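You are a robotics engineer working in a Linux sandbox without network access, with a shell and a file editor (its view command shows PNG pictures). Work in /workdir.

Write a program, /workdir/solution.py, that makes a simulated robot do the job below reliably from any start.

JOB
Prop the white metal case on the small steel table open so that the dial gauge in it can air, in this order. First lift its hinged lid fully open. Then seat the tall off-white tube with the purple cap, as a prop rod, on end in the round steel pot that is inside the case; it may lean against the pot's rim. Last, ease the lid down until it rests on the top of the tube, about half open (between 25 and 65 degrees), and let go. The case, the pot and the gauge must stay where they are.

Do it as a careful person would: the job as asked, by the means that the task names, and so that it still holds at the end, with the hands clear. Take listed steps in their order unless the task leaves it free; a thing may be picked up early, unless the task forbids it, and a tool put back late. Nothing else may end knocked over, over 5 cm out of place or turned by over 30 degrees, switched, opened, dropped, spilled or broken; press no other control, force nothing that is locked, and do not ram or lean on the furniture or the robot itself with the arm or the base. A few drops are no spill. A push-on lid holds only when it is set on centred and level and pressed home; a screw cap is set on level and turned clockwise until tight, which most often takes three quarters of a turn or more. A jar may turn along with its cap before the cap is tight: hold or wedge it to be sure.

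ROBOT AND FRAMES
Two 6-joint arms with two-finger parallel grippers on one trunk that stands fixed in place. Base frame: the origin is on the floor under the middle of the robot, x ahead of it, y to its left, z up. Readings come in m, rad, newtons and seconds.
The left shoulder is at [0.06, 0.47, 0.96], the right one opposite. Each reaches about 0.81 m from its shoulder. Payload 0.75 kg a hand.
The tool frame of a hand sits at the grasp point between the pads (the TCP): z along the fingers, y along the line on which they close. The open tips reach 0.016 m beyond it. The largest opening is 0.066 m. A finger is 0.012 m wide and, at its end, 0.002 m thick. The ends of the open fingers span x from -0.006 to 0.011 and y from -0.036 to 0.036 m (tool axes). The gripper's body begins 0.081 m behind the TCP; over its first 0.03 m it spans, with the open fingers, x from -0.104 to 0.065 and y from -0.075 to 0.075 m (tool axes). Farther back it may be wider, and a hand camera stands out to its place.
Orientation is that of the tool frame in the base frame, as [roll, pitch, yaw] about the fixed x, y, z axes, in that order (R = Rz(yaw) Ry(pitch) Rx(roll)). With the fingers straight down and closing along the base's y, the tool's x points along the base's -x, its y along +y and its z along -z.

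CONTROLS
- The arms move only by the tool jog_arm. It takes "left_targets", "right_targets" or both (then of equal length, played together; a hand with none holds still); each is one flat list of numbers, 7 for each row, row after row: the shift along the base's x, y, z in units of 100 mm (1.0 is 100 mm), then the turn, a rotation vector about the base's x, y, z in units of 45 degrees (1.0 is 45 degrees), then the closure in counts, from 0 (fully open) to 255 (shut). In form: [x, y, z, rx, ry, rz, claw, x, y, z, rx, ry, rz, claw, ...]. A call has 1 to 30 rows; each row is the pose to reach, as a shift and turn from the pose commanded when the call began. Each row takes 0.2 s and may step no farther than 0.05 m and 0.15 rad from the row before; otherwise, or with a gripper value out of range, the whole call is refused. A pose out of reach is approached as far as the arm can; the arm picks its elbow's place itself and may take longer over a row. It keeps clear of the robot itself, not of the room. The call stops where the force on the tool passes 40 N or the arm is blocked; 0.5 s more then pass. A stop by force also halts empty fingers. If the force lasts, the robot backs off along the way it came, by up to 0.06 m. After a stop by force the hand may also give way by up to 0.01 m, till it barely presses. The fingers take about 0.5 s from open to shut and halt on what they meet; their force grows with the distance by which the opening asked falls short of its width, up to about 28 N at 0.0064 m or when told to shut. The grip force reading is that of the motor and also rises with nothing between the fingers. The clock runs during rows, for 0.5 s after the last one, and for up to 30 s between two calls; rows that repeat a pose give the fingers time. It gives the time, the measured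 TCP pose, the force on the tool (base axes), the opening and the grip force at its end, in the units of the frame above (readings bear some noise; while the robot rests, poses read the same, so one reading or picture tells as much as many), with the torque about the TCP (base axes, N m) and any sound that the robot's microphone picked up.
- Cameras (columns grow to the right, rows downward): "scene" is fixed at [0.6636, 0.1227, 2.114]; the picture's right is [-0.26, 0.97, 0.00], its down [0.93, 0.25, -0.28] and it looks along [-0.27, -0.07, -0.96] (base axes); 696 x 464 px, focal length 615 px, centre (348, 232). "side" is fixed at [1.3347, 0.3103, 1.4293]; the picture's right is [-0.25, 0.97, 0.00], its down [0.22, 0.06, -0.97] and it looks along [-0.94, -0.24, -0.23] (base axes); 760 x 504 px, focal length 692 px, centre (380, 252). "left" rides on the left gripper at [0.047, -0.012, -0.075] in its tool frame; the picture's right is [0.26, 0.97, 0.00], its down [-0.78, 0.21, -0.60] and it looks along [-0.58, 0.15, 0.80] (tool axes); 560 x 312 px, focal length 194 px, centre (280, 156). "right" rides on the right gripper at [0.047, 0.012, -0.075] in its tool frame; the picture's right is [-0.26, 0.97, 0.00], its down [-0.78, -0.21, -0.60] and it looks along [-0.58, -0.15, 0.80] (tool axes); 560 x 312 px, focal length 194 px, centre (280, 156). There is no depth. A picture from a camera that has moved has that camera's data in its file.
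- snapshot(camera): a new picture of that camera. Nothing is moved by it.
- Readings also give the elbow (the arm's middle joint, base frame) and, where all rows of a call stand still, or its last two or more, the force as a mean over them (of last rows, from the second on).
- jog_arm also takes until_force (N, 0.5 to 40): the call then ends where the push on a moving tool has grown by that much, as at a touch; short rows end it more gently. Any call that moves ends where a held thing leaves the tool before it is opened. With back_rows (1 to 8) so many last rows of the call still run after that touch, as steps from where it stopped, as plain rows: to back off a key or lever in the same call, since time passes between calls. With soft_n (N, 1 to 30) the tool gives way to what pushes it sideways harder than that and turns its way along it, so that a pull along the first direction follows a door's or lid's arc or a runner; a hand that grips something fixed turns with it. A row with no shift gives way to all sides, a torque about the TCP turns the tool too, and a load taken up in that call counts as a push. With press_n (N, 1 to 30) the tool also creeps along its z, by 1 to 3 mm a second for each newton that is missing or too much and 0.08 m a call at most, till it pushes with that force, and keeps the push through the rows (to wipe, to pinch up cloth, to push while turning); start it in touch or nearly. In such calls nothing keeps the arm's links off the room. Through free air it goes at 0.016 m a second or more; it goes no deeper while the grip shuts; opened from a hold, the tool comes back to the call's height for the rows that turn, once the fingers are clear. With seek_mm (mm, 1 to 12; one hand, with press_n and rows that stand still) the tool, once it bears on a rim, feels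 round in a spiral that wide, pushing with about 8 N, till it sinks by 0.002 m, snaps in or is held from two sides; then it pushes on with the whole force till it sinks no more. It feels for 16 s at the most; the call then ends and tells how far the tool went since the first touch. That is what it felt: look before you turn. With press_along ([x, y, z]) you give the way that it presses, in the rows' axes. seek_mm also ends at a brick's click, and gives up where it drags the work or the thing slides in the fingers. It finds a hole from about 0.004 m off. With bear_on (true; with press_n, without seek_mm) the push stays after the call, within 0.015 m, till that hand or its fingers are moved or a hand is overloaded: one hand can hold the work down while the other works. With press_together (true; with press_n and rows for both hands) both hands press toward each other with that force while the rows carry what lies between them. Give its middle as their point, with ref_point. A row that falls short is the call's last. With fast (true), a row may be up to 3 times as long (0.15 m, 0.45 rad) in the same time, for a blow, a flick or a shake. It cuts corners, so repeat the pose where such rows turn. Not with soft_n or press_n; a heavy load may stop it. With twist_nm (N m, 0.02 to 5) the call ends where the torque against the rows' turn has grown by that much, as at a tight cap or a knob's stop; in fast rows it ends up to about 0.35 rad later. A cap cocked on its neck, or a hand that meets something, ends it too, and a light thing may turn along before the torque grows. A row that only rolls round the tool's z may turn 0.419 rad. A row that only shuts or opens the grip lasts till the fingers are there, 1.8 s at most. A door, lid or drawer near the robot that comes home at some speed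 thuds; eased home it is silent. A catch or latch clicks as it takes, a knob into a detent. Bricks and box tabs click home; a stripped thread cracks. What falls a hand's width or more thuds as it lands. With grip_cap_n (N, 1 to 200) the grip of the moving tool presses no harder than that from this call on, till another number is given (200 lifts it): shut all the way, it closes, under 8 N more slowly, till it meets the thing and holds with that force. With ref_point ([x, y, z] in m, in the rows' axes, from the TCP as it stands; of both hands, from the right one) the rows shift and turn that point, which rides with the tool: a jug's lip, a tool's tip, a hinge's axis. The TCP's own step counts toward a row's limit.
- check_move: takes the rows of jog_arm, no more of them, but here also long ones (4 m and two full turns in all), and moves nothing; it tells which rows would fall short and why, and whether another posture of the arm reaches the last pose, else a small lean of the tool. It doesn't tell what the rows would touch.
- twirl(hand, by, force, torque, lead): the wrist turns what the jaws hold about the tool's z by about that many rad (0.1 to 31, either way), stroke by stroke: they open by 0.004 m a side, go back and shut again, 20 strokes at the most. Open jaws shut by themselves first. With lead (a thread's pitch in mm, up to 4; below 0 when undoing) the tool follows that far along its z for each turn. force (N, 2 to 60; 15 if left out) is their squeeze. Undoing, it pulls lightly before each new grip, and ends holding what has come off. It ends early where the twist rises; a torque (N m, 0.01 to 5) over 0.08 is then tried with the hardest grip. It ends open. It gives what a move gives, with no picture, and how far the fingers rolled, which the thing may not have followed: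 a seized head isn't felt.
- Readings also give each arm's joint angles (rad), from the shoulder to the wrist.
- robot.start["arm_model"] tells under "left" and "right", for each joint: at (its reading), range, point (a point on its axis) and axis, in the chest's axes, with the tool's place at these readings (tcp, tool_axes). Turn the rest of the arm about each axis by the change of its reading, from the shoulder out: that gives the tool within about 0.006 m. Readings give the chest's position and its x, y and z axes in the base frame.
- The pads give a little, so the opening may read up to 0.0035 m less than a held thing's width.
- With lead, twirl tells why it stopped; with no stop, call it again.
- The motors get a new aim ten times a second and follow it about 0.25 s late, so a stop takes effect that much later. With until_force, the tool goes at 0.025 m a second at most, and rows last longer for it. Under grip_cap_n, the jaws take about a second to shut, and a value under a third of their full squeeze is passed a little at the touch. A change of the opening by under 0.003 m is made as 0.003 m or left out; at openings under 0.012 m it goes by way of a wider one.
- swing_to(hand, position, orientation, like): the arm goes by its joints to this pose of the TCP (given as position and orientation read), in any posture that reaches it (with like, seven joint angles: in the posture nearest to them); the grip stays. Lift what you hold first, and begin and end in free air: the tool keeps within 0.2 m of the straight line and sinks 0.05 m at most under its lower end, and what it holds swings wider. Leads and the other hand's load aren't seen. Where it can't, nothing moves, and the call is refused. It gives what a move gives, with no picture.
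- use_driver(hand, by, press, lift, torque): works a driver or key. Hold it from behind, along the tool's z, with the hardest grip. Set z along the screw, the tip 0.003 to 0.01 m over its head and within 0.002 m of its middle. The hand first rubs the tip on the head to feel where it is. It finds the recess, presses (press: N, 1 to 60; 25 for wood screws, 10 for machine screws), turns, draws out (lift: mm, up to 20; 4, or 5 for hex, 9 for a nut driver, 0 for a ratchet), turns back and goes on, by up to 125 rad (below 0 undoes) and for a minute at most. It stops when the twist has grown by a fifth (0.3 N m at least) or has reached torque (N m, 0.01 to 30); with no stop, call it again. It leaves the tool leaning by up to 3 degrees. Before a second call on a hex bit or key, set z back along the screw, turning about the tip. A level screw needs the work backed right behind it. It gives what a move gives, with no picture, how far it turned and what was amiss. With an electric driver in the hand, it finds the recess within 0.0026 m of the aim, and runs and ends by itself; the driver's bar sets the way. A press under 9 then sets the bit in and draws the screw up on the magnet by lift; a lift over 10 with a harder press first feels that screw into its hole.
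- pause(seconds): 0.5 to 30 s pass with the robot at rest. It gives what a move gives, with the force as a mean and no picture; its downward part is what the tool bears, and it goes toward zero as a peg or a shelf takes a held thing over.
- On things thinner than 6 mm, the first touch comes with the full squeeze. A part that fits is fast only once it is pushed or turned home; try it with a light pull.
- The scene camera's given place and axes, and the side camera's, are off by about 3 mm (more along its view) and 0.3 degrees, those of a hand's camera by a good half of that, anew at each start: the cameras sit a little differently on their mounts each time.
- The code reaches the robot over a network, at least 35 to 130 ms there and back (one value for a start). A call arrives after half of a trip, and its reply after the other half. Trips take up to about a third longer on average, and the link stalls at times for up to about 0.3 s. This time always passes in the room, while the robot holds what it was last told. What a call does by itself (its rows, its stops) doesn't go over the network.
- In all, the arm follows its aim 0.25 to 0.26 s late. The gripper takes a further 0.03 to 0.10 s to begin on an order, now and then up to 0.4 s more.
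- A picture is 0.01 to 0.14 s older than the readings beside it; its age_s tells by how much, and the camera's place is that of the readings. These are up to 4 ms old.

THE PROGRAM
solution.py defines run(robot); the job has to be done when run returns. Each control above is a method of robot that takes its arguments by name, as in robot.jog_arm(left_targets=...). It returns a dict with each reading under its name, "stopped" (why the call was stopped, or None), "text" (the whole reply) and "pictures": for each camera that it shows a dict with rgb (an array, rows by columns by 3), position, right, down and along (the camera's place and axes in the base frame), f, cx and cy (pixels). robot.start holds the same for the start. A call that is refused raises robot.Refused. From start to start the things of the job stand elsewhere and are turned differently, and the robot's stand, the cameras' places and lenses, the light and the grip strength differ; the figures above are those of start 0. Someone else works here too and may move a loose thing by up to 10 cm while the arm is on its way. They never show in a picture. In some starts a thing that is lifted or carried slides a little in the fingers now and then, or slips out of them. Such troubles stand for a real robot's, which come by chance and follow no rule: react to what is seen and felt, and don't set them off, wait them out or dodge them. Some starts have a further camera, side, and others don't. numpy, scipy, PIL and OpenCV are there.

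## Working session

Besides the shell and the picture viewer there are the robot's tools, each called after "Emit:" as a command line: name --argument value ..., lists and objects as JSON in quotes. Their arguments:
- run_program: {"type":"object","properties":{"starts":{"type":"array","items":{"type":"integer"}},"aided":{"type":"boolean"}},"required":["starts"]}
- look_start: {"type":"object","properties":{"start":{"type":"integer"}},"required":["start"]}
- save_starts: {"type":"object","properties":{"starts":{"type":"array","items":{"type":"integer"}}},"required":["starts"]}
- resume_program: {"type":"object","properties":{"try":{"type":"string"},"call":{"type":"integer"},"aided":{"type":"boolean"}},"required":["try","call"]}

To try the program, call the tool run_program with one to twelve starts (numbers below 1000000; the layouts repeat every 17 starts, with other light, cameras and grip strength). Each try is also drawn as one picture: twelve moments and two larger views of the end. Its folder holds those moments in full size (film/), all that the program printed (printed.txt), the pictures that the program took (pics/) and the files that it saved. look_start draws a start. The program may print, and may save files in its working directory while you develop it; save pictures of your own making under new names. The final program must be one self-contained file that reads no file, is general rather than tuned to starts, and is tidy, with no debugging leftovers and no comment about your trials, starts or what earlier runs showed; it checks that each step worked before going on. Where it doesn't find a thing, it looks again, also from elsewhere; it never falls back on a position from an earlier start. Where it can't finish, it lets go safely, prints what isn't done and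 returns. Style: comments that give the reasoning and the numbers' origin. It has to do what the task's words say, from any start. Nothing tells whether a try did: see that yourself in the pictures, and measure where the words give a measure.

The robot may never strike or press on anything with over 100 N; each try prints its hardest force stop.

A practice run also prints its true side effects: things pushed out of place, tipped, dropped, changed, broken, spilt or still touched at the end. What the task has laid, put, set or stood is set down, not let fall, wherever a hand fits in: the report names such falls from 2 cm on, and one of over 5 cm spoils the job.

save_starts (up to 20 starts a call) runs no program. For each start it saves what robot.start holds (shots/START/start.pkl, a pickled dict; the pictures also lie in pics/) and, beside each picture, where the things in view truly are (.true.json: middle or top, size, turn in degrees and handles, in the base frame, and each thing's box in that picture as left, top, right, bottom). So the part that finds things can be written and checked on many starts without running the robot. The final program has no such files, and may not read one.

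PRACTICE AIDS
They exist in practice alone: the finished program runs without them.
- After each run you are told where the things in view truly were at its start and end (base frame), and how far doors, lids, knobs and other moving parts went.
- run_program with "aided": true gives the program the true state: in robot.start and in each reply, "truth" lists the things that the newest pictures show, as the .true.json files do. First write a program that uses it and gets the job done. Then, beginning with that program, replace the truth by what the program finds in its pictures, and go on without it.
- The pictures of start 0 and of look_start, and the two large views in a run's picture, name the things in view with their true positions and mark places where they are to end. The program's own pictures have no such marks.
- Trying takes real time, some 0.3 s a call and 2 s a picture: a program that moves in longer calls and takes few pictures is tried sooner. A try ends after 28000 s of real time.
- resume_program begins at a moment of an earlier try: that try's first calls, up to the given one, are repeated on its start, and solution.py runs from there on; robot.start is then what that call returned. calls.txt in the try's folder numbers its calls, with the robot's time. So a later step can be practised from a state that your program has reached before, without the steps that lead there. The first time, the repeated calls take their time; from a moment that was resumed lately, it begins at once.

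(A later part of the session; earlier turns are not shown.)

```bash
cd /workdir && wc -l src/*.py && cat src/g_job.py
```

```text
   33 src/a_head.py
  191 src/b_model.py
  199 src/c_vision.py
   87 src/d_find.py
  159 src/e_arm.py
  247 src/f_plan.py
  442 src/g_job.py
 1358 total
# ------------------------------------------------------------------------------------------------
# The job
# ------------------------------------------------------------------------------------------------
# Shares of a model's edges that must be found. True fits reach 0.55 to 0.85, but in an overexposed
# picture only 0.25; such a find is just a lead, which a hand's camera confirms from close by.
GOOD, FAINT = 0.45, 0.2
BAR_IN_GRIP = (0.004, 0.014)  # gaps that the fingers read on the bar and on the tube
TUBE_IN_GRIP = (0.042, 0.058)
FULLY_OPEN = LID_STOP - 3 * DEG  # the lid's angle is seen to about 1.5 degrees
PROPPED = (25 * DEG, 65 * DEG)
EASE = 2.2 * DEG  # a step onto the tube: 5 mm at the bar, which the soft arm turns into 2 N at most
# The lid pushes the tube's top away from the hinge; a foot on that side of the pot keeps it steep.
FOOT_SHIFT = 0.004
# Spots in the area that the left hand looks at when a thing is missing, and from which bearing.
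LOOKOUTS = ((0.48, 0.14, -45 * DEG), (0.40, 0.22, -85 * DEG), (0.52, 0.30, -15 * DEG), (0.48, -0.06, -60 * DEG))
ATTEMPTS = 8


class Job:
    def __init__(self, robot):
        self.robot = robot
        self.left, self.right = Arm(robot, "left"), Arm(robot, "right")
        self.fixed_cameras = [c for c in ("scene", "side") if c in robot.start["pictures"]]
        self.lookouts = itertools.cycle(LOOKOUTS)
        self.state = np.zeros(STATE_SIZE)
        self.state[CASE] = self.state[TUBE] = 9.0, 0.0, TABLE_HEIGHT  # far off until they are found
        self.grips = {}  # the BarGrip of each arm that holds the lid
        self.held = None  # while the left hand has the tube: its foot and axis in tool axes
        self.picked_at = None  # and the spot on the table from which it was taken
        self.lid_moved = self.lid_opened = self.pot_found = False

    def other(self, arm):
        return self.left if arm is self.right else self.right

    def go(self, arm, pose):
        other, load = self.other(arm), NO_BALLS
        if arm is self.left and self.held is not None:
            foot, axis = self.held
            load = np.array([(*(foot + axis * up), 0.032) for up in np.linspace(0.022, TUBE_LENGTH - 0.022, 7)])
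        travel(arm, self.state, pose, other.balls(other.q, other.gap), load)

    # -- Looking ---------------------------------------------------------------------------------

    def view(self, camera):
        carrier = {"left": self.left, "right": self.right}.get(camera)
        balls = np.vstack([arm.balls(arm.q, arm.gap) for arm in (self.left, self.right) if arm is not carrier])
        return View(self.robot.snapshot(camera=camera)["pictures"][camera], carrier, balls)

    def guess(self, arm):
        return np.concatenate([self.state[:HAND.start], arm.error])

    def believe(self, arm, state):
        self.state, arm.error = state, state[HAND.start:].copy()

    def case_parts(self):
        return ("body", "lid", "pot") if self.pot_found else ("body", "lid")

    def refine(self, arm, view, parts=None, wider=1.0, **free):
        """Adopts the best fit near the state, if that is a good one; tells whether it is."""
        fit = Fit([view], self.guess(arm), parts or self.case_parts(), wider * spread(**free))
        good = fit.score > GOOD and fit.match.get("tube", 1) > GOOD - 0.1
        if good:
            self.believe(arm, fit.state)
        return good

    def look(self, arm, parts=None, **free):
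        """Takes a picture with a hand, in which the parts have to be found."""
        view = self.view(arm.side)
        if not any(self.refine(arm, view, parts, wider, **free) for wider in (1.0, 2.5)):
            raise Failed(f"the {arm.side} hand doesn't see things where they were")
        return view

    def survey(self, from_lookout):
        """Finds the case and the tube anew, and leaves the left hand at its post."""
        views, slack = [], spread()
        if from_lookout:
            x, y, bearing = next(self.lookouts)
            self.go(self.left, choose_look_pose(self.left, self.state, np.array([x, y, TABLE_HEIGHT + 0.12]),
                                                bearing, 0.2, 0.25))
            views, slack = [self.view("left")], spread(hand=0.008, hand_turn=3)
        views += [self.view(camera) for camera in self.fixed_cameras]
        lids = [0.0]
        if self.lid_moved:
            lids = [self.state[LID]] if self.grips else [0.0, np.mean(PROPPED), LID_STOP]
            slack += spread(lid=6)
        case = find_case(views, self.guess(self.left), lids, slack)
        if case.score < FAINT:
            raise Failed("the case is not to be seen")
        self.believe(self.left, case.state)
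        tube = find_tube(views, self.state, self.pot_found)
        if tube.score < FAINT:
            raise Failed("the tube is not to be seen")
        self.state = tube.state
        self.take_post()

    def take_post(self):
        """Puts the left hand where it sees the case's inside and the lid from its end."""
        spot = self.state[CASE] + 0.24 * Z
        self.go(self.left, choose_look_pose(self.left, self.state, spot, self.state[YAW] - 55 * DEG, 0.23, 0.11))
        self.look(self.left, hand=0.008, hand_turn=3, lid=4 if self.lid_moved else 0)

    def watch(self):
        """The left hand rests at its post, so whatever changed in its picture is the lid or the case."""
        return self.look(self.left, case=0.005, yaw=1.5, lid=5)

    def watch_tube(self, view):
        if not self.refine(self.left, view, ("tube",), tube=(0.008, 0.008, 0.002), tube_turn=(4, 4, 0)):
            raise Failed("the tube is not to be seen in the pot")
        if not self.tube_seated():
            raise Failed("the tube doesn't stand in the pot")

    # -- The lid ---------------------------------------------------------------------------------

    def reach_for_bar(self, arm, grip):
        arm.set_gap(BAR_GAP, rows=1)
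        self.go(arm, backed(grip.pose(with_lid(self.state, max(self.state[LID], grip.first))), BAR_STANDOFF))
        self.look(arm, hand=0.008, hand_turn=3)

    def grasp_bar(self, arm, grip):
        arm.straight(*backed(grip.pose(self.state), 0.035))
        # From so near, the other hand may hide too much; then the look from farther off stands.
        self.refine(arm, self.view(arm.side), hand=0.003, hand_turn=1)
        arm.straight(*grip.pose(self.state), step=0.008)
        arm.set_gap(0, rows=4)
        self.grips[arm], self.lid_moved = grip, True
        self.check_bar(arm)

    def check_bar(self, arm):
        if not BAR_IN_GRIP[0] < arm.gap < BAR_IN_GRIP[1]:
            del self.grips[arm]
            raise Failed(f"the bar is not in the {arm.side} hand")

    def bearing(self, pose):
        """The angle about the hinge at which a hand in this pose has the bar."""
        _, y, z = to_part(self.state, "body", backed(pose, BAR_DEPTH)[0]) - HINGE
        return np.arctan2(z, y)

    def move_lid(self, arm, poses):
        before = self.bearing(arm.true_pose())
        try:
            arm.through(poses, free=False)
        finally:
            self.state[LID] += self.bearing(arm.true_pose()) - before
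            self.check_bar(arm)

    def aimed_angle(self, arm):
        return self.state[LID] + self.bearing(arm.aimed_pose()) - self.bearing(arm.true_pose())

    def swing_lid(self, arm, angle, step=2.5 * DEG):
        """Friction in a stretched arm can read as a push and stop it: then it goes on more slowly."""
        for slower in (1, 2, 4):
            poses = self.grips[arm].arc(self.state, arm.true_pose()[0], self.aimed_angle(arm), angle, step / slower)
            with contextlib.suppress(Stopped):
                return self.move_lid(arm, poses)
        raise Failed("the lid doesn't move freely")

    def release_bar(self, arm):
        arm.set_gap(BAR_GAP)
        del self.grips[arm]
        withdraw(arm, self.state, least=0.04)

    def take_lid(self):
        left, right = self.left, self.right
        lift, grip = choose_lid_grips(left, right, self.state)
        self.reach_for_bar(right, grip)
        if lift:
            self.reach_for_bar(left, lift)
            self.grasp_bar(left, lift)
            self.swing_lid(left, lift.last, step=1.25 * DEG)
            self.refine(right, self.view("right"), lid=2, case=0.001)
        self.grasp_bar(right, grip)
        if lift:
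            self.release_bar(left)
            self.take_post()

    def open_lid(self):
        """Opens in stages, each from what the left hand saw; slowly at first, where the arm is stretched."""
        for angle, step in np.array([(35, 1.25), (65, 2.5), (88, 2.5)]) * DEG:
            if self.state[LID] < angle - 8 * DEG:
                self.swing_lid(self.right, angle, step)
                self.watch()
        for _ in range(3):
            if self.state[LID] < FULLY_OPEN:
                self.swing_lid(self.right, LID_STOP, step=1.5 * DEG)
                self.watch()
        if self.state[LID] < FULLY_OPEN:
            raise Failed("the lid doesn't open fully")
        self.lid_opened = True

    def touch_angle(self):
        """The lid's angle at which its underside meets the tube's cap."""
        cap = to_base(self.state, "tube", ring(CAP_TOP, 0.0)[:, :3])
        _, y, z = (to_part(self.state, "body", cap) - HINGE).T
        return np.max(np.arctan2(z, y) + np.arcsin(np.minimum(0.028 / np.hypot(y, z), 1)))

    def tube_leans_on_rim(self):
        axis = frame(self.state, "tube")[0][:, 2] @ frame(self.state, "pot")[0]
        at_rim = self.foot() + axis * (POT_RIM - POT_FLOOR) / axis[2]
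        return at_rim[1] > 0 and norm(at_rim[:2]) + TUBE_RADIUS > POT_MOUTH - 0.005

    def lower_lid(self):
        """The lid first tips the tube against the rim. It rests once it no longer follows the hand."""
        right = self.right
        for angle in (80 * DEG, self.touch_angle() + 4 * DEG):
            if self.state[LID] > angle + 3 * DEG:
                self.swing_lid(right, angle)
                self.watch()
        # All steps lie on one arc, or their small errors would add up and drag the case.
        start, tcp, aim, stalls = self.state.copy(), right.true_pose()[0], self.aimed_angle(right), 0
        while stalls < (1 if self.tube_leans_on_rim() else 3):
            before, aim = self.state[LID], aim - EASE
            if aim < PROPPED[0]:
                raise Failed("the tube doesn't bear the lid")
            self.move_lid(right, self.grips[right].arc(start, tcp, aim + EASE, aim, EASE / 4))
            self.watch_tube(self.watch())
            stalls = stalls + 1 if before - self.state[LID] < 0.4 * EASE else 0
        if self.state[LID] > self.touch_angle() + 4 * DEG:
            raise Failed("the lid stopped short of the tube")
        self.release_bar(right)
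        self.robot.pause(seconds=3)
        self.watch_tube(self.watch())

    # -- The tube --------------------------------------------------------------------------------

    def foot(self):
        """The middle of the tube's lower end, in the pot's frame."""
        return to_part(self.state, "pot", to_base(self.state, "tube", -TUBE_LENGTH * Z))

    def tube_seated(self):
        foot = self.foot()
        return self.pot_found and self.held is None and norm(foot[:2]) < 0.022 and foot[2] < POT_FLOOR + 0.018

    def locate_pot(self):
        """From its post the hand sees only the far rim; the scene camera may see the floor, too.
        If that isn't enough, the hand looks in from above."""
        for from_above in (False, True):
            views = [] if from_above else [self.view("scene")]
            if from_above:
                spot = self.state[CASE] + 0.15 * Z
                self.go(self.left, choose_look_pose(self.left, self.state, spot, self.state[YAW] - 70 * DEG, 0.1, 0.18))
            views.append(self.view("left"))
            slack = spread(case=0.003, height=0.002, yaw=0.5, lid=2, hand=0.005, hand_turn=1.5)
            pot = find_pot(views, Fit(views, self.guess(self.left), ("body", "lid"), slack).state)
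            if pot.score > GOOD:
                self.state[POT], self.pot_found = pot.state[POT], True
                return
        raise Failed("the pot is not to be seen")

    def grasp_tube(self):
        left = self.left
        grip, _ = choose_tube_grip(left, self.state)
        if grip is None:
            raise Failed("the tube is out of reach")
        left.set_gap(FULL_GAP, rows=1)
        self.go(left, backed(tube_pose(self.state, *grip), TUBE_STANDOFF, up=0.02))
        for standoff, slack in ((0.05, 1.0), (0.0, 0.4)):
            self.look(left, self.case_parts() + ("tube",), hand=0.004 * slack, hand_turn=1.5 * slack,
                      tube=(0.008 * slack, 0.008 * slack, 0.001))
            left.straight(*backed(tube_pose(self.state, *grip), standoff), step=0.01)
        left.set_gap(0, rows=4)
        self.picked_at = to_base(self.state, "tube", -TUBE_LENGTH / 2 * Z) * [1, 1, 0] + self.state[CASE][2] * Z
        self.note_hold()
        self.check_tube()

    def pick_tube(self):
        """Lifts the tube; if it then hangs by its very end, it is set down and taken anew."""
        for _ in range(3):
            self.grasp_tube()
            self.lift_tube(TUBE_LIFT)
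            foot, axis = self.held
            if TUBE_LENGTH + foot @ axis > 0.03:
                return
            self.put_tube_back()
        raise Failed("the tube keeps sliding in the fingers")

    def check_tube(self):
        if not TUBE_IN_GRIP[0] < self.left.gap < TUBE_IN_GRIP[1]:
            self.held, self.left.sag = None, np.zeros(7)
            raise Failed("the tube is not in the left hand")

    def note_hold(self):
        p, R = self.left.true_pose()
        self.held = (to_base(self.state, "tube", -TUBE_LENGTH * Z) - p) @ R, frame(self.state, "tube")[0][:, 2] @ R

    def move_tube_with_hand(self):
        p, R = self.left.true_pose()
        foot, axis = p + R @ self.held[0], R @ self.held[1]
        self.state = with_tube(self.state, foot + TUBE_LENGTH * axis, axis)

    def look_holding(self):
        """Measures anew how the tube lies in the hand, for it may slide, and where the hand is."""
        self.check_tube()
        self.move_tube_with_hand()
        view, axis = self.view("left"), frame(self.state, "tube")[0][:, 2]
        guesses = [(self.state[TUBE] - slide * axis, axis) for slide in np.arange(0, 0.061, 0.015)]
        fit = best_tube([view], self.guess(self.left), guesses, spread(tube=0.005, tube_turn=3))
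        if fit.score < GOOD - 0.1:
            raise Failed("it can't be seen how the tube lies in the hand")
        self.state = fit.state
        self.note_hold()
        self.refine(self.left, view, hand=0.003, hand_turn=1.0)
        self.move_tube_with_hand()

    def lift_tube(self, by):
        """Lifts the tube straight up, and notes how the arm sags under it."""
        left = self.left
        p, R = left.true_pose()
        left.straight(p + by * Z, R, free=False)
        left.sag += np.clip(left.aim - left.q, -0.05, 0.05)
        self.look_holding()

    def clear_tube_of_case(self):
        self.move_tube_with_hand()
        foot = to_part(self.state, "body", to_base(self.state, "tube", -TUBE_LENGTH * Z))
        if box_distance(foot[None], BODY)[0] < 0.02:
            self.lift_tube(WAY_IN[0][0] - foot[2])

    def carry(self, height, heading, tilt, **how):
        """Brings the tube's foot to a height over the pot; gives how far from there it got."""
        aim = np.array([0.0, FOOT_SHIFT, height])
        self.left.straight(*carry_pose(to_base(self.state, "pot", aim), self.held, heading, tilt), **how)
        self.look_holding()
        return self.foot() - aim

    def seat_tube(self):
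        self.clear_tube_of_case()
        heading, tilts, _ = choose_way_in(self.left, self.state, self.held)
        if heading is None:
            raise Failed("the pot is out of reach")
        over_wall, over_rim, inside, standing = [(height, heading, tilt) for (height, _), tilt in zip(WAY_IN, tilts)]
        self.go(self.left, carry_pose(to_base(self.state, "pot", over_wall[0] * Z), self.held, *over_wall[1:]))
        self.look_holding()
        # The mouth leaves 18 mm round the tube, and the camera may be 5 mm off.
        if not any(norm(self.carry(*over_rim)[:2]) < 0.004 + 0.001 * k for k in range(5)):
            raise Failed("the tube's foot doesn't get over the pot")
        if self.carry(*inside, step=0.006, free=False)[2] > 0.016:
            raise Failed("the tube's foot caught on the pot")
        # Aiming under the floor makes the floor take the weight off the soft arm.
        for under in (0.008, 0.014, 0.02):
            self.carry(POT_FLOOR - under, *standing[1:], step=0.004, free=False)
            if self.foot()[2] < POT_FLOOR + 0.006:
                break
        else:
            raise Failed("the tube doesn't go down to the pot's floor")
        self.state[TUBE] += (POT_FLOOR - self.foot()[2]) * Z
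        self.release_tube()
        self.take_post()
        self.watch_tube(self.watch())

    def release_tube(self):
        left = self.left
        pose = left.true_pose()
        left.sag, self.held = np.zeros(7), None
        left.through([pose], free=False)
        left.set_gap(FULL_GAP, rows=4)
        withdraw(left, self.state, least=0.06)

    # -- The whole -------------------------------------------------------------------------------

    def propped(self):
        angle = self.state[LID]
        return (self.lid_opened and self.tube_seated() and not self.grips and PROPPED[0] < angle < PROPPED[1]
                and abs(angle - self.touch_angle()) < 6 * DEG)

    def work(self, again):
        """Does what is still to do, from whatever state an earlier attempt has left."""
        if again:
            self.tidy_hands()
        if self.held is None:
            self.survey(from_lookout=again)
            if self.propped():
                return
        if self.right not in self.grips:
            if self.held is not None:
                self.put_tube_back()
                self.take_post()
            self.take_lid()
        if not self.tube_seated():
            if self.held is None:
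                self.open_lid()
                self.locate_pot()
                self.pick_tube()
            self.seat_tube()
        self.lower_lid()
        if not self.propped():
            raise Failed("the lid doesn't rest on the tube about half open")

    def tidy_hands(self):
        """After a failure: the left hand gives up the lid, and empty hands open and draw back."""
        if self.left in self.grips:
            self.put_lid_down(self.left)
        if self.held is not None:
            with contextlib.suppress(Failed):
                self.check_tube()
        for arm in (self.left, self.right):
            if arm not in self.grips and not (arm is self.left and self.held is not None):
                arm.set_gap(FULL_GAP if arm is self.left else BAR_GAP)
                withdraw(arm, self.state)

    def put_tube_back(self):
        """Stands the tube where it was taken from."""
        self.clear_tube_of_case()
        fingers = self.left.true_pose()[1][:, 2]
        heading = np.arctan2(fingers[1], fingers[0])
        self.go(self.left, carry_pose(self.picked_at + 0.04 * Z, self.held, heading, 0.0))
        with contextlib.suppress(Failed):
            self.look_holding()
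        self.left.straight(*carry_pose(self.picked_at - 0.01 * Z, self.held, heading, 0.0), step=0.005, free=False)
        self.state = with_tube(self.state, self.picked_at + TUBE_LENGTH * Z, Z)
        self.release_tube()

    def put_lid_down(self, arm):
        """Lets go of the lid where it can't fall: wide open, on the tube, shut, or in the other hand."""
        if self.state[LID] < 90 * DEG and self.other(arm) not in self.grips:
            if self.tube_seated():
                self.swing_lid(arm, LID_STOP - 2 * DEG)
            else:
                self.swing_lid(arm, -1 * DEG, step=1.25 * DEG)
        self.release_bar(arm)

    def give_up(self):
        steps = [self.put_tube_back] * (self.held is not None)
        steps += [functools.partial(self.put_lid_down, arm) for arm in self.grips] + [self.tidy_hands]
        for step in steps:
            with contextlib.suppress(Failed, self.robot.Refused):
                step()
        to_do = ["the lid doesn't rest on the tube"]
        to_do += ["the tube doesn't stand in the pot"] * (not self.tube_seated())
        to_do += ["the lid was not opened fully"] * (not self.lid_opened)
        print("Not done: " + "; ".join(to_do[::-1]) + ".")


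def run(robot):
    job = Job(robot)
    for attempt in range(ATTEMPTS):
        try:
            job.work(again=attempt > 0)
            print(f"Done: the lid rests on the tube at {job.state[LID] / DEG:.0f} degrees.")
            return
        except (Failed, robot.Refused) as trouble_met:
            print(f"Attempt {attempt + 1} ended: {trouble_met}.")
    job.give_up()
```

```bash
cd /workdir && cat src/a_head.py src/b_model.py src/c_vision.py
```

```text
"""Props the case open: lid up by its bar, tube into the pot, lid down onto the tube.

The arms' readings are some millimetres and degrees off, so each grasp and the seating are steered
by the hand's own camera: a wire model of the case, lid, pot and tube is fitted to the picture's
edges, which tells where the hand truly is against the thing that it works on.
"""
import contextlib
import functools
import itertools

import cv2
import numpy as np
from scipy.spatial.transform import Rotation

DEG = np.pi / 180
X, Y, Z = np.eye(3)
NO_BALLS = np.zeros((0, 4))  # arms and loads are balls: rows of (x, y, z, radius)


def turn(vector):
    return cv2.Rodrigues(np.asarray(vector, float).reshape(3, 1))[0]


def turn_vector(R):
    return Rotation.from_matrix(R).as_rotvec()


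def unit(v):
    return v / np.maximum(np.linalg.norm(v, axis=-1, keepdims=True), 1e-9)


norm = np.linalg.norm

# ------------------------------------------------------------------------------------------------
# The things. Sizes in metres, measured in the cameras' pictures.
# The case's frame lies in the middle of its underside, x along the hinge, y to the opening side.
# ------------------------------------------------------------------------------------------------
TABLE_HEIGHT = 0.92
BODY = np.array([[-0.1493, -0.0775, -0.001], [0.1493, 0.0775, 0.125]])
WALL = 0.002
POST_PROUD, POST_WIDTH = 0.0025, 0.0116  # the grey posts on the case's corners
HINGE = np.array([0.0, -0.0788, 0.1565])
SLAB = np.array([[-0.1493, 0.0, -0.0305], [0.1493, 0.159, -0.001]])  # the lid, from its hinge
CHAMFER = 0.003
LID_STOP = 100 * DEG
BAR = np.array([0.0, 0.1243, 0.0373])  # middle of the lid's bar, from the hinge
BAR_HALF, BAR_RADIUS, BAR_BEND = 0.055, 0.005, 0.012
CARRY = np.array([0.0, 0.1005, 0.0887])  # middle of the dark carrying handle
CARRY_HALF, CARRY_RADIUS, CARRY_BEND = 0.050, 0.0047, 0.008
POT_FLOOR, POT_RIM = 0.012, 0.086  # heights over the table
POT_MOUTH = 0.045  # the radius inside its rim
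POT_RINGS = ((0.047, 0.084), (0.0445, 0.071), (0.042, 0.064), (0.0365, 0.0095))  # rim, step and floor: radius, height
TUBE_LENGTH, TUBE_RADIUS = 0.210, 0.027  # its frame lies in the cap's top, z out of the cap
CAP_HEIGHT, CAP_TOP, CAP_RADIUS = 0.009, 0.026, 0.0278

# A state is one vector. HAND is how the true hand is shifted and turned from its reading.
CASE, YAW, LID, POT = slice(0, 3), 3, 4, slice(5, 7)
TUBE, TUBE_TURN, HAND, HAND_TURN = slice(7, 10), slice(10, 13), slice(13, 16), slice(16, 19)
STATE_SIZE = 19


def spread(case=0.0, height=0.0, yaw=0.0, lid=0.0, pot=0.0, tube=0.0, tube_turn=0.0, hand=0.0,
           hand_turn=0.0):
    """How far each part of a state may be off; what is 0 is held fixed in a fit."""
    s = np.zeros(STATE_SIZE)
    s[CASE], s[YAW], s[LID], s[POT] = (case, case, height), yaw * DEG, lid * DEG, pot
    s[TUBE], s[TUBE_TURN] = tube, np.multiply(tube_turn, DEG)
    s[HAND], s[HAND_TURN] = hand, hand_turn * DEG
    return s


def frame(state, part):
    """Axes and origin of a part in the base frame."""
    if part == "tube":
        return turn(state[TUBE_TURN]), state[TUBE]
    R, p = turn(Z * state[YAW]), state[CASE]
    if part == "lid":
        return R @ turn(X * state[LID]), p + R @ HINGE
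    if part == "pot":
        return R, p + R @ np.append(state[POT], 0.0)
    return R, p


def to_base(state, part, points):
    R, p = frame(state, part)
    return np.asarray(points) @ R.T + p


def to_part(state, part, points):
    R, p = frame(state, part)
    return (np.asarray(points) - p) @ R


def with_lid(state, angle):
    state = state.copy()
    state[LID] = angle
    return state


def with_tube(state, top, axis):
    state = state.copy()
    state[TUBE], state[TUBE_TURN] = top, unit(np.cross(Z, axis)) * np.arccos(np.clip(axis[2], -1, 1))
    return state


def strokes(corners, step=0.005):
    """Short pieces of a line through these corners: rows of (middle, piece's vector)."""
    rows = []
    for a, b in zip(np.array(corners[:-1], float), np.array(corners[1:], float)):
        n = max(1, round(norm(b - a) / step))
        middles = a + np.outer(np.arange(0.5, n) / n, b - a)
        rows.append(np.hstack([middles, np.tile((b - a) / n, (n, 1))]))
    return np.vstack(rows)


def ring(radius, z, pieces=40):
    a = np.linspace(0, 2 * np.pi, pieces + 1)
    return strokes(np.c_[radius * np.cos(a), radius * np.sin(a), np.full_like(a, z)], step=1.0)


def oblong(low, high, z):
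    (a, b), (c, d) = low[:2], high[:2]
    return strokes([(a, b, z), (c, b, z), (c, d, z), (a, d, z), (a, b, z)])


def chamfered_edges(box, chamfer):
    """Strokes along both borders of each chamfer, with the normals of the two faces that meet there."""
    middle, half, rows = box.mean(axis=0), (box[1] - box[0]) / 2, []
    for along, face, other in itertools.permutations(np.eye(3)):
        for i, j in itertools.product((1, -1), repeat=2):
            centre = middle + half * i * face + (half - chamfer) * j * other
            line = strokes([centre - (half - chamfer) * along, centre + (half - chamfer) * along])
            rows.append(np.hstack([line, np.tile([*(i * face), *(i * face + j * other)], (len(line), 1))]))
    return np.vstack(rows)


def bow(middle, half, out, height, bend):
    """The middle line of a U-shaped handle that stands `height` out from its face."""
    quarter = np.linspace(0, np.pi / 2, 4)
    side = [(half - bend + bend * np.sin(a), bend * np.cos(a) - bend) for a in quarter]
    side.append((half, -height))
    line = [(-u, v) for u, v in side[::-1]] + side
    return strokes([middle + u * X + v * out for u, v in line], step=0.003)


def flanks(line, radius, eye):
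    """The two outlines that a round rod along this line shows to an eye."""
    along = unit(line[:, 3:])
    to_eye = eye - line[:, :3]
    to_eye -= along * np.sum(to_eye * along, axis=1, keepdims=True)
    lean = np.minimum(radius / norm(to_eye, axis=1, keepdims=True), 0.99)
    sideways = np.cross(along, unit(to_eye)) * np.sqrt(1 - lean ** 2)
    return np.vstack([np.hstack([line[:, :3] + radius * (unit(to_eye) * lean + k * sideways), line[:, 3:]])
                      for k in (1, -1)])


def corner_posts():
    """Each grey post shows its outer edge and its two borders to the white walls."""
    x, y = BODY[1, :2] + POST_PROUD
    return np.vstack([strokes([(i * u, j * v, 0.0), (i * u, j * v, BODY[1, 2])]) for i in (1, -1) for j in (1, -1)
                      for u, v in ((x, y), (x - POST_WIDTH, y), (x, y - POST_WIDTH))])


LID_EDGES = chamfered_edges(SLAB, CHAMFER)
BODY_EDGES = np.vstack([oblong(*BODY, BODY[0, 2]), oblong(*BODY, BODY[1, 2]), corner_posts()])
BAR_LINE = bow(BAR, BAR_HALF, Z, BAR[2], BAR_BEND)
CARRY_LINE = bow(CARRY, CARRY_HALF, Y, CARRY[1] - BODY[1, 1], CARRY_BEND)
POT_EDGES = np.vstack([ring(*r) for r in POT_RINGS])
TUBE_LINE = strokes([(0, 0, -TUBE_LENGTH), (0, 0, -CAP_HEIGHT)])
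TUBE_RINGS = np.vstack([ring(CAP_TOP, 0.0007), ring(CAP_RADIUS, -CAP_HEIGHT), ring(TUBE_RADIUS, -TUBE_LENGTH)])


def wire(part, eye):
    """The edges of a part for an eye in the part's frame."""
    if part == "body":
        return np.vstack([BODY_EDGES, flanks(CARRY_LINE, CARRY_RADIUS, eye)])
    if part == "lid":
        # Only the outline: the creases inside it are white on white.
        facing = [np.sum((eye - LID_EDGES[:, :3]) * LID_EDGES[:, k:k + 3], axis=1) > 0 for k in (6, 9)]
        return np.vstack([LID_EDGES[facing[0] != facing[1], :6], flanks(BAR_LINE, BAR_RADIUS, eye)])
    if part == "pot":
        return POT_EDGES
    return np.vstack([TUBE_RINGS, flanks(TUBE_LINE, TUBE_RADIUS, eye)])


def meets_box(points, eye, box, inset):
    ray = eye - points
    ray = np.where(np.abs(ray) < 1e-9, 1e-9, ray)
    a, b = (box[0] + inset - points) / ray, (box[1] - inset - points) / ray
    near, far = np.minimum(a, b).max(axis=-1), np.maximum(a, b).min(axis=-1)
    return (near < far) & (far > 0) & (near < 1)


def meets_cylinder(points, eye, radius, low, high):
    ray = eye - points
    ray = np.where(np.abs(ray) < 1e-9, 1e-9, ray)
    a, b = np.sum(ray[:, :2] ** 2, axis=1), np.sum(ray[:, :2] * points[:, :2], axis=1)
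    root = b * b - a * (np.sum(points[:, :2] ** 2, axis=1) - radius ** 2)
    half = np.sqrt(np.maximum(root, 0))
    ends = (np.array([[low], [high]]) - points[:, 2]) / ray[:, 2]
    near, far = np.maximum((-b - half) / a, ends.min(axis=0)), np.minimum((-b + half) / a, ends.max(axis=0))
    return (near < far) & (far > 0) & (near < 1)


def hidden(state, points, eye, tube_known=True):
    """Which points (base frame) the lid, the case's walls or the tube hide from the eye."""
    def local(part):
        return to_part(state, part, points), to_part(state, part, eye)

    p, e = local("body")
    inside = np.all((p > BODY[0] + WALL) & (p < BODY[1] - [WALL, WALL, 0.0005]), axis=1)
    rise = np.maximum(e[2] - p[:, 2:], 1e-6)
    at_rim = p + (e - p) * (BODY[1, 2] - p[:, 2:]) / rise
    behind_wall = np.any(np.abs(at_rim[:, :2]) > BODY[1, :2] - WALL, axis=1)
    out = np.where(inside, behind_wall, meets_box(p, e, BODY, 0.0005))
    out |= meets_box(*local("lid"), SLAB, 0.6 * CHAMFER)
    p, e = local("pot")
    at_rim = p + (e - p) * (POT_RIM - p[:, 2:]) / rise
    out |= (norm(p[:, :2], axis=1) < POT_MOUTH) & (p[:, 2] < POT_RIM - 0.001) & (norm(at_rim[:, :2], axis=1) > POT_MOUTH)
    if tube_known:
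        out |= meets_cylinder(*local("tube"), TUBE_RADIUS - 0.0005, -TUBE_LENGTH + 0.0005, -0.0015)
    return out


# ------------------------------------------------------------------------------------------------
# Seeing
# ------------------------------------------------------------------------------------------------
BINS = 8  # edge directions that are told apart
REACHES = (8, 4, 2)  # px within which an edge counts, from the coarse search to the fine one

# Outlines of the two fingers in the right hand's picture (px), open and shut to 8 mm.
# The left hand's picture is its mirror image.
FINGERS_OPEN = np.array([[(218, 126), (226, 140), (192, 312), (-60, 312), (0, 222), (30, 202), (88, 190)],
                         [(342, 94), (342, 117), (465, 312), (700, 312), (600, 84), (555, 84), (505, 98)]])
FINGERS_SHUT = np.array([[(268, 114), (274, 135), (268, 312), (75, 312), (98, 205), (125, 178), (180, 168)],
                         [(285, 108), (288, 130), (342, 312), (545, 312), (435, 140), (405, 118), (365, 126)]])


class View:
    """One picture with its camera, and maps of where it shows edges of each direction."""

    def __init__(self, picture, arm=None, balls=NO_BALLS):
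        """`arm` carries the camera, if any does; `balls` stand for the arms that may be in the picture."""
        self.rgb, self.balls = np.asarray(picture["rgb"]), balls
        self.place = np.array(picture["position"], float)
        self.axes = np.array([picture[k] for k in ("right", "down", "along")], float)
        self.f, self.centre = picture["f"], np.array([picture["cx"], picture["cy"]], float)
        self.size = np.array(self.rgb.shape[1::-1])
        self.tcp = None if arm is None else arm.p.copy()
        self.free = np.ones(self.rgb.shape[:2], np.uint8)
        if arm is not None:
            share = (arm.gap - 0.008) / 0.058
            for outline in FINGERS_SHUT + share * (FINGERS_OPEN - FINGERS_SHUT):
                if arm.side == "left":
                    outline[:, 0] = self.size[0] - 1 - outline[:, 0]
                cv2.fillPoly(self.free, [np.round(outline).astype(np.int32)], 0)
            self.free = cv2.erode(self.free, np.ones((9, 9), np.uint8))
        self.free[:2] = self.free[-2:] = self.free[:, :2] = self.free[:, -2:] = 0
        self._find_edges()

    def _find_edges(self):
        image = cv2.GaussianBlur(self.rgb.astype(np.float32), (0, 0), 0.7)
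        self.gx, self.gy = (cv2.Sobel(image, cv2.CV_32F, k, 1 - k, scale=1 / 8) for k in (1, 0))
        a = np.mean(self.gx ** 2 - self.gy ** 2, axis=2)
        b = np.mean(2 * self.gx * self.gy, axis=2)
        slope = np.sqrt(np.hypot(a, b))
        across = 0.5 * np.arctan2(cv2.GaussianBlur(b, (0, 0), 1), cv2.GaussianBlur(a, (0, 0), 1))
        # White on white gives faint edges, so an edge counts by how far it stands out of the grain.
        self.grain = max(2.0, 2.0 * float(np.percentile(slope, 35)))
        v, u = np.indices(slope.shape, dtype=np.float32)
        crest = self.free > 0
        for k in (1, -1):
            crest &= slope >= cv2.remap(slope, u + k * np.cos(across), v + k * np.sin(across), cv2.INTER_LINEAR)
        strength = crest * slope ** 2 / (slope ** 2 + self.grain ** 2)
        layers = [strength * (np.cos(2 * across - 2 * np.pi * k / BINS) > 0.8) for k in range(BINS)]
        red, green, blue = np.moveaxis(image, 2, 0)
        tint = (np.minimum(red, blue) - green) / (image.max(axis=2) + 10)
        self.purple = ((tint > 0.1) & (blue > 0.9 * red) & (self.free > 0)).astype(np.float32)
        self.maps = []
        for reach in REACHES:
            disc = cv2.getStructuringElement(cv2.MORPH_ELLIPSE, (reach + 1, reach + 1))
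            near = np.array([cv2.GaussianBlur(cv2.dilate(k, disc), (0, 0), 0.4 * reach) for k in layers])
            # Clutter has edges of all directions, and so speaks for none.
            near -= 0.7 * near.mean(axis=0)
            near[:, self.free == 0] = 0.15
            self.maps.append(np.concatenate([near, cv2.GaussianBlur(self.purple, (0, 0), 0.4 * reach)[None]]))

    def camera(self, state):
        """The camera's axes and place; a hand's camera is moved by the state's hand error."""
        if self.tcp is None:
            return self.axes, self.place
        R = turn(state[HAND_TURN])
        return self.axes @ R.T, self.tcp + state[HAND] + R @ (self.place - self.tcp)

    def pixels(self, state, points):
        axes, place = self.camera(state)
        p = (points - place) @ axes.T
        return np.where(p[..., 2:] > 0.02, self.centre + self.f * p[..., :2] / np.maximum(p[..., 2:], 0.02), -1e4)

    def behind_arms(self, points, eye):
        ray, to_ball = points - eye, self.balls[:, :3] - eye
        along = np.clip(unit(ray) @ to_ball.T, 0, norm(ray, axis=1, keepdims=True))
        miss = np.sum(to_ball ** 2, axis=1) - 2 * along * (unit(ray) @ to_ball.T) + along ** 2
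        return np.any(miss < (self.balls[:, 3] + 0.003) ** 2, axis=1)

    def read(self, image, uv, *layer):
        u, v = (np.clip(uv[..., k] + 0.5, 0, self.size[k] - 1).astype(np.int32) for k in (0, 1))
        return image[(*layer, v, u)]

    def crests(self, uv, normal, reach):
        """Offsets along each normal, and the strength of an edge at each (0 where there is none)."""
        offsets = np.arange(-reach - 1, reach + 1.1, 0.5)
        tangent = normal[:, ::-1] * [-1, 1]
        across = along = 0
        for k in (-1, 0, 1):
            at = ((uv + k * tangent)[:, None] + offsets[:, None] * normal[:, None]).astype(np.float32)
            gx, gy = (cv2.remap(g, at[..., 0], at[..., 1], cv2.INTER_LINEAR) for g in (self.gx, self.gy))
            across += (gx * normal[:, :1, None] + gy * normal[:, 1:, None]) / 3
            along += (gx * tangent[:, :1, None] + gy * tangent[:, 1:, None]) / 3
        slope = np.sqrt(np.mean(across ** 2, axis=2))
        before, here, after = slope[:, :-2], slope[:, 1:-1], slope[:, 2:]
        strength = here ** 2 / (here ** 2 + self.grain ** 2 + 6 * np.mean(along ** 2, axis=2)[:, 1:-1])
        shift = 0.25 * (before - after) / np.minimum(before - 2 * here + after, -1e-6)
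        return offsets[1:-1] + np.clip(shift, -0.25, 0.25), strength * (here >= before) * (here > after)


class Outline:
    """The model's edges that one view should show in a state, and how they move with the state."""

    def __init__(self, view, state, parts, sigma, tube_known):
        eye = view.camera(state)[1]
        wires = [wire(part, to_part(state, part, eye)) for part in parts]

        def points(s, end=0.0):
            return np.vstack([to_base(s, part, w[:, :3] + end * w[:, 3:]) for part, w in zip(parts, wires)])

        uv = view.pixels(state, points(state))
        piece = view.pixels(state, points(state, 0.5)) - view.pixels(state, points(state, -0.5))
        length = norm(piece, axis=1)
        keep = ~hidden(state, points(state), eye, tube_known) & (length > 0.2) & (length < 60)
        keep &= np.all(np.abs(uv - view.size / 2) < view.size / 2 + 30, axis=1) & ~view.behind_arms(points(state), eye)
        self.view, self.uv = view, uv[keep]
        self.part = np.repeat(parts, [len(w) for w in wires])[keep]
        self.weight = np.minimum(length[keep], 5.0)
        self.normal = unit(piece[keep][:, ::-1] * [-1, 1])
        self.layer = np.round(np.arctan2(self.normal[:, 1], self.normal[:, 0]) / np.pi * BINS).astype(int) % BINS
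        # Pixels of motion for one sigma of each free number.
        nudges = np.diag(sigma)[sigma > 0] * 0.01
        self.motion = np.stack([(view.pixels(state + d, points(state + d))[keep] - self.uv) / 0.01
                                for d in nudges], axis=2)
        self.slide = np.einsum("ni,nik->nk", self.normal, self.motion)
        self.seen = self.weight * view.read(view.free, self.uv)

    def support(self, steps, level):
        uv = self.uv + np.tensordot(steps.astype(np.float32), self.motion.astype(np.float32), (1, 2))
        return self.view.read(self.view.maps[level], uv, self.layer) @ self.weight


class Fit:
    """The state near a guess whose wire model lies best on the edges of the views."""

    def __init__(self, views, guess, parts, sigma, tube_known=True):
        self.views, self.guess, self.parts, self.sigma, self.tube_known = views, guess, parts, sigma, tube_known
        self.free = sigma > 0
        settled = [self._settle(step) for step in self._search()]
        self.score, step, self.match, self.length = max(settled, key=lambda s: s[0])
        self.state = self._state(step)

    def _state(self, step):
        state = self.guess.copy()
        state[self.free] += step * self.sigma[self.free]
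        return state

    def _outlines(self, step):
        return [Outline(view, self._state(step), self.parts, self.sigma, self.tube_known) for view in self.views]

    def _search(self):
        """A few distinct candidates, in units of sigma: many guesses bred from coarse to fine."""
        random = np.random.default_rng(0)
        n = int(self.free.sum())
        origin = np.zeros(n)
        flock = np.vstack([origin, random.normal(size=(min(2500, 200 * n), n))])
        for level in (0, 0, 0, 1, 1, 1, 2, 2):
            outlines = self._outlines(origin)
            total = sum(o.weight.sum() for o in outlines) + 1.0
            merit = sum(o.support(flock - origin, level) for o in outlines) / total
            merit -= 0.003 * np.sum(flock ** 2, axis=1)
            stiffness = sum(o.slide.T * o.weight @ o.slide for o in outlines) / total / (0.3 * REACHES[level]) ** 2
            stiffness = stiffness + 4 * np.eye(n)
            best = flock[np.argsort(-merit)[:300]]
            white = best @ np.linalg.cholesky(stiffness)
            kept = []
            for k in range(len(best)):
                if len(kept) < 24 and np.all(norm(white[kept] - white[k], axis=1) > 2.0):
                    kept.append(k)
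            best, origin = best[kept], best[0]
            jumps = random.multivariate_normal(np.zeros(n), np.linalg.inv(stiffness), 30 * len(best))
            flock = np.vstack([best, np.repeat(best, 30, axis=0) + jumps * random.uniform(0.3, 1.2, (len(jumps), 1))])
        return best[:4]

    def _settle(self, step):
        """Least squares on the nearest edges, in ever narrower bands about the model."""
        for band in (2.5, 2.0, 1.5, 1.2, 1.0, 0.8, 0.8):
            A, b = np.eye(len(step)), -step
            found, length = dict.fromkeys(self.parts, 0.0), dict.fromkeys(self.parts, 0.0)
            for o in self._outlines(step):
                if not len(o.uv):
                    continue
                offset, strength = o.view.crests(o.uv, o.normal, 5)
                pull = strength * np.exp(-0.5 * (offset / band) ** 2)
                share = pull / (pull.sum(axis=1, keepdims=True) + 0.3)
                # Some 6 px of an edge count as one measurement that is good to 1 px.
                A = A + o.slide.T * (o.seen / 6 * share.sum(axis=1)) @ o.slide
                b = b + o.slide.T @ (o.seen / 6 * np.sum(share * offset, axis=1))
                on_edge = np.max(strength * np.exp(-0.5 * (offset / 1.2) ** 2), axis=1)
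                for part in self.parts:
                    found[part] += np.sum((o.seen * on_edge)[o.part == part])
                    length[part] += np.sum(o.seen[o.part == part])
            step = step + np.linalg.solve(A, b)
        score = (sum(found.values()) + 10) / (sum(length.values()) + 50) - 0.003 * step @ step
        return score, step, {part: found[part] / (length[part] + 10) for part in self.parts}, length
```

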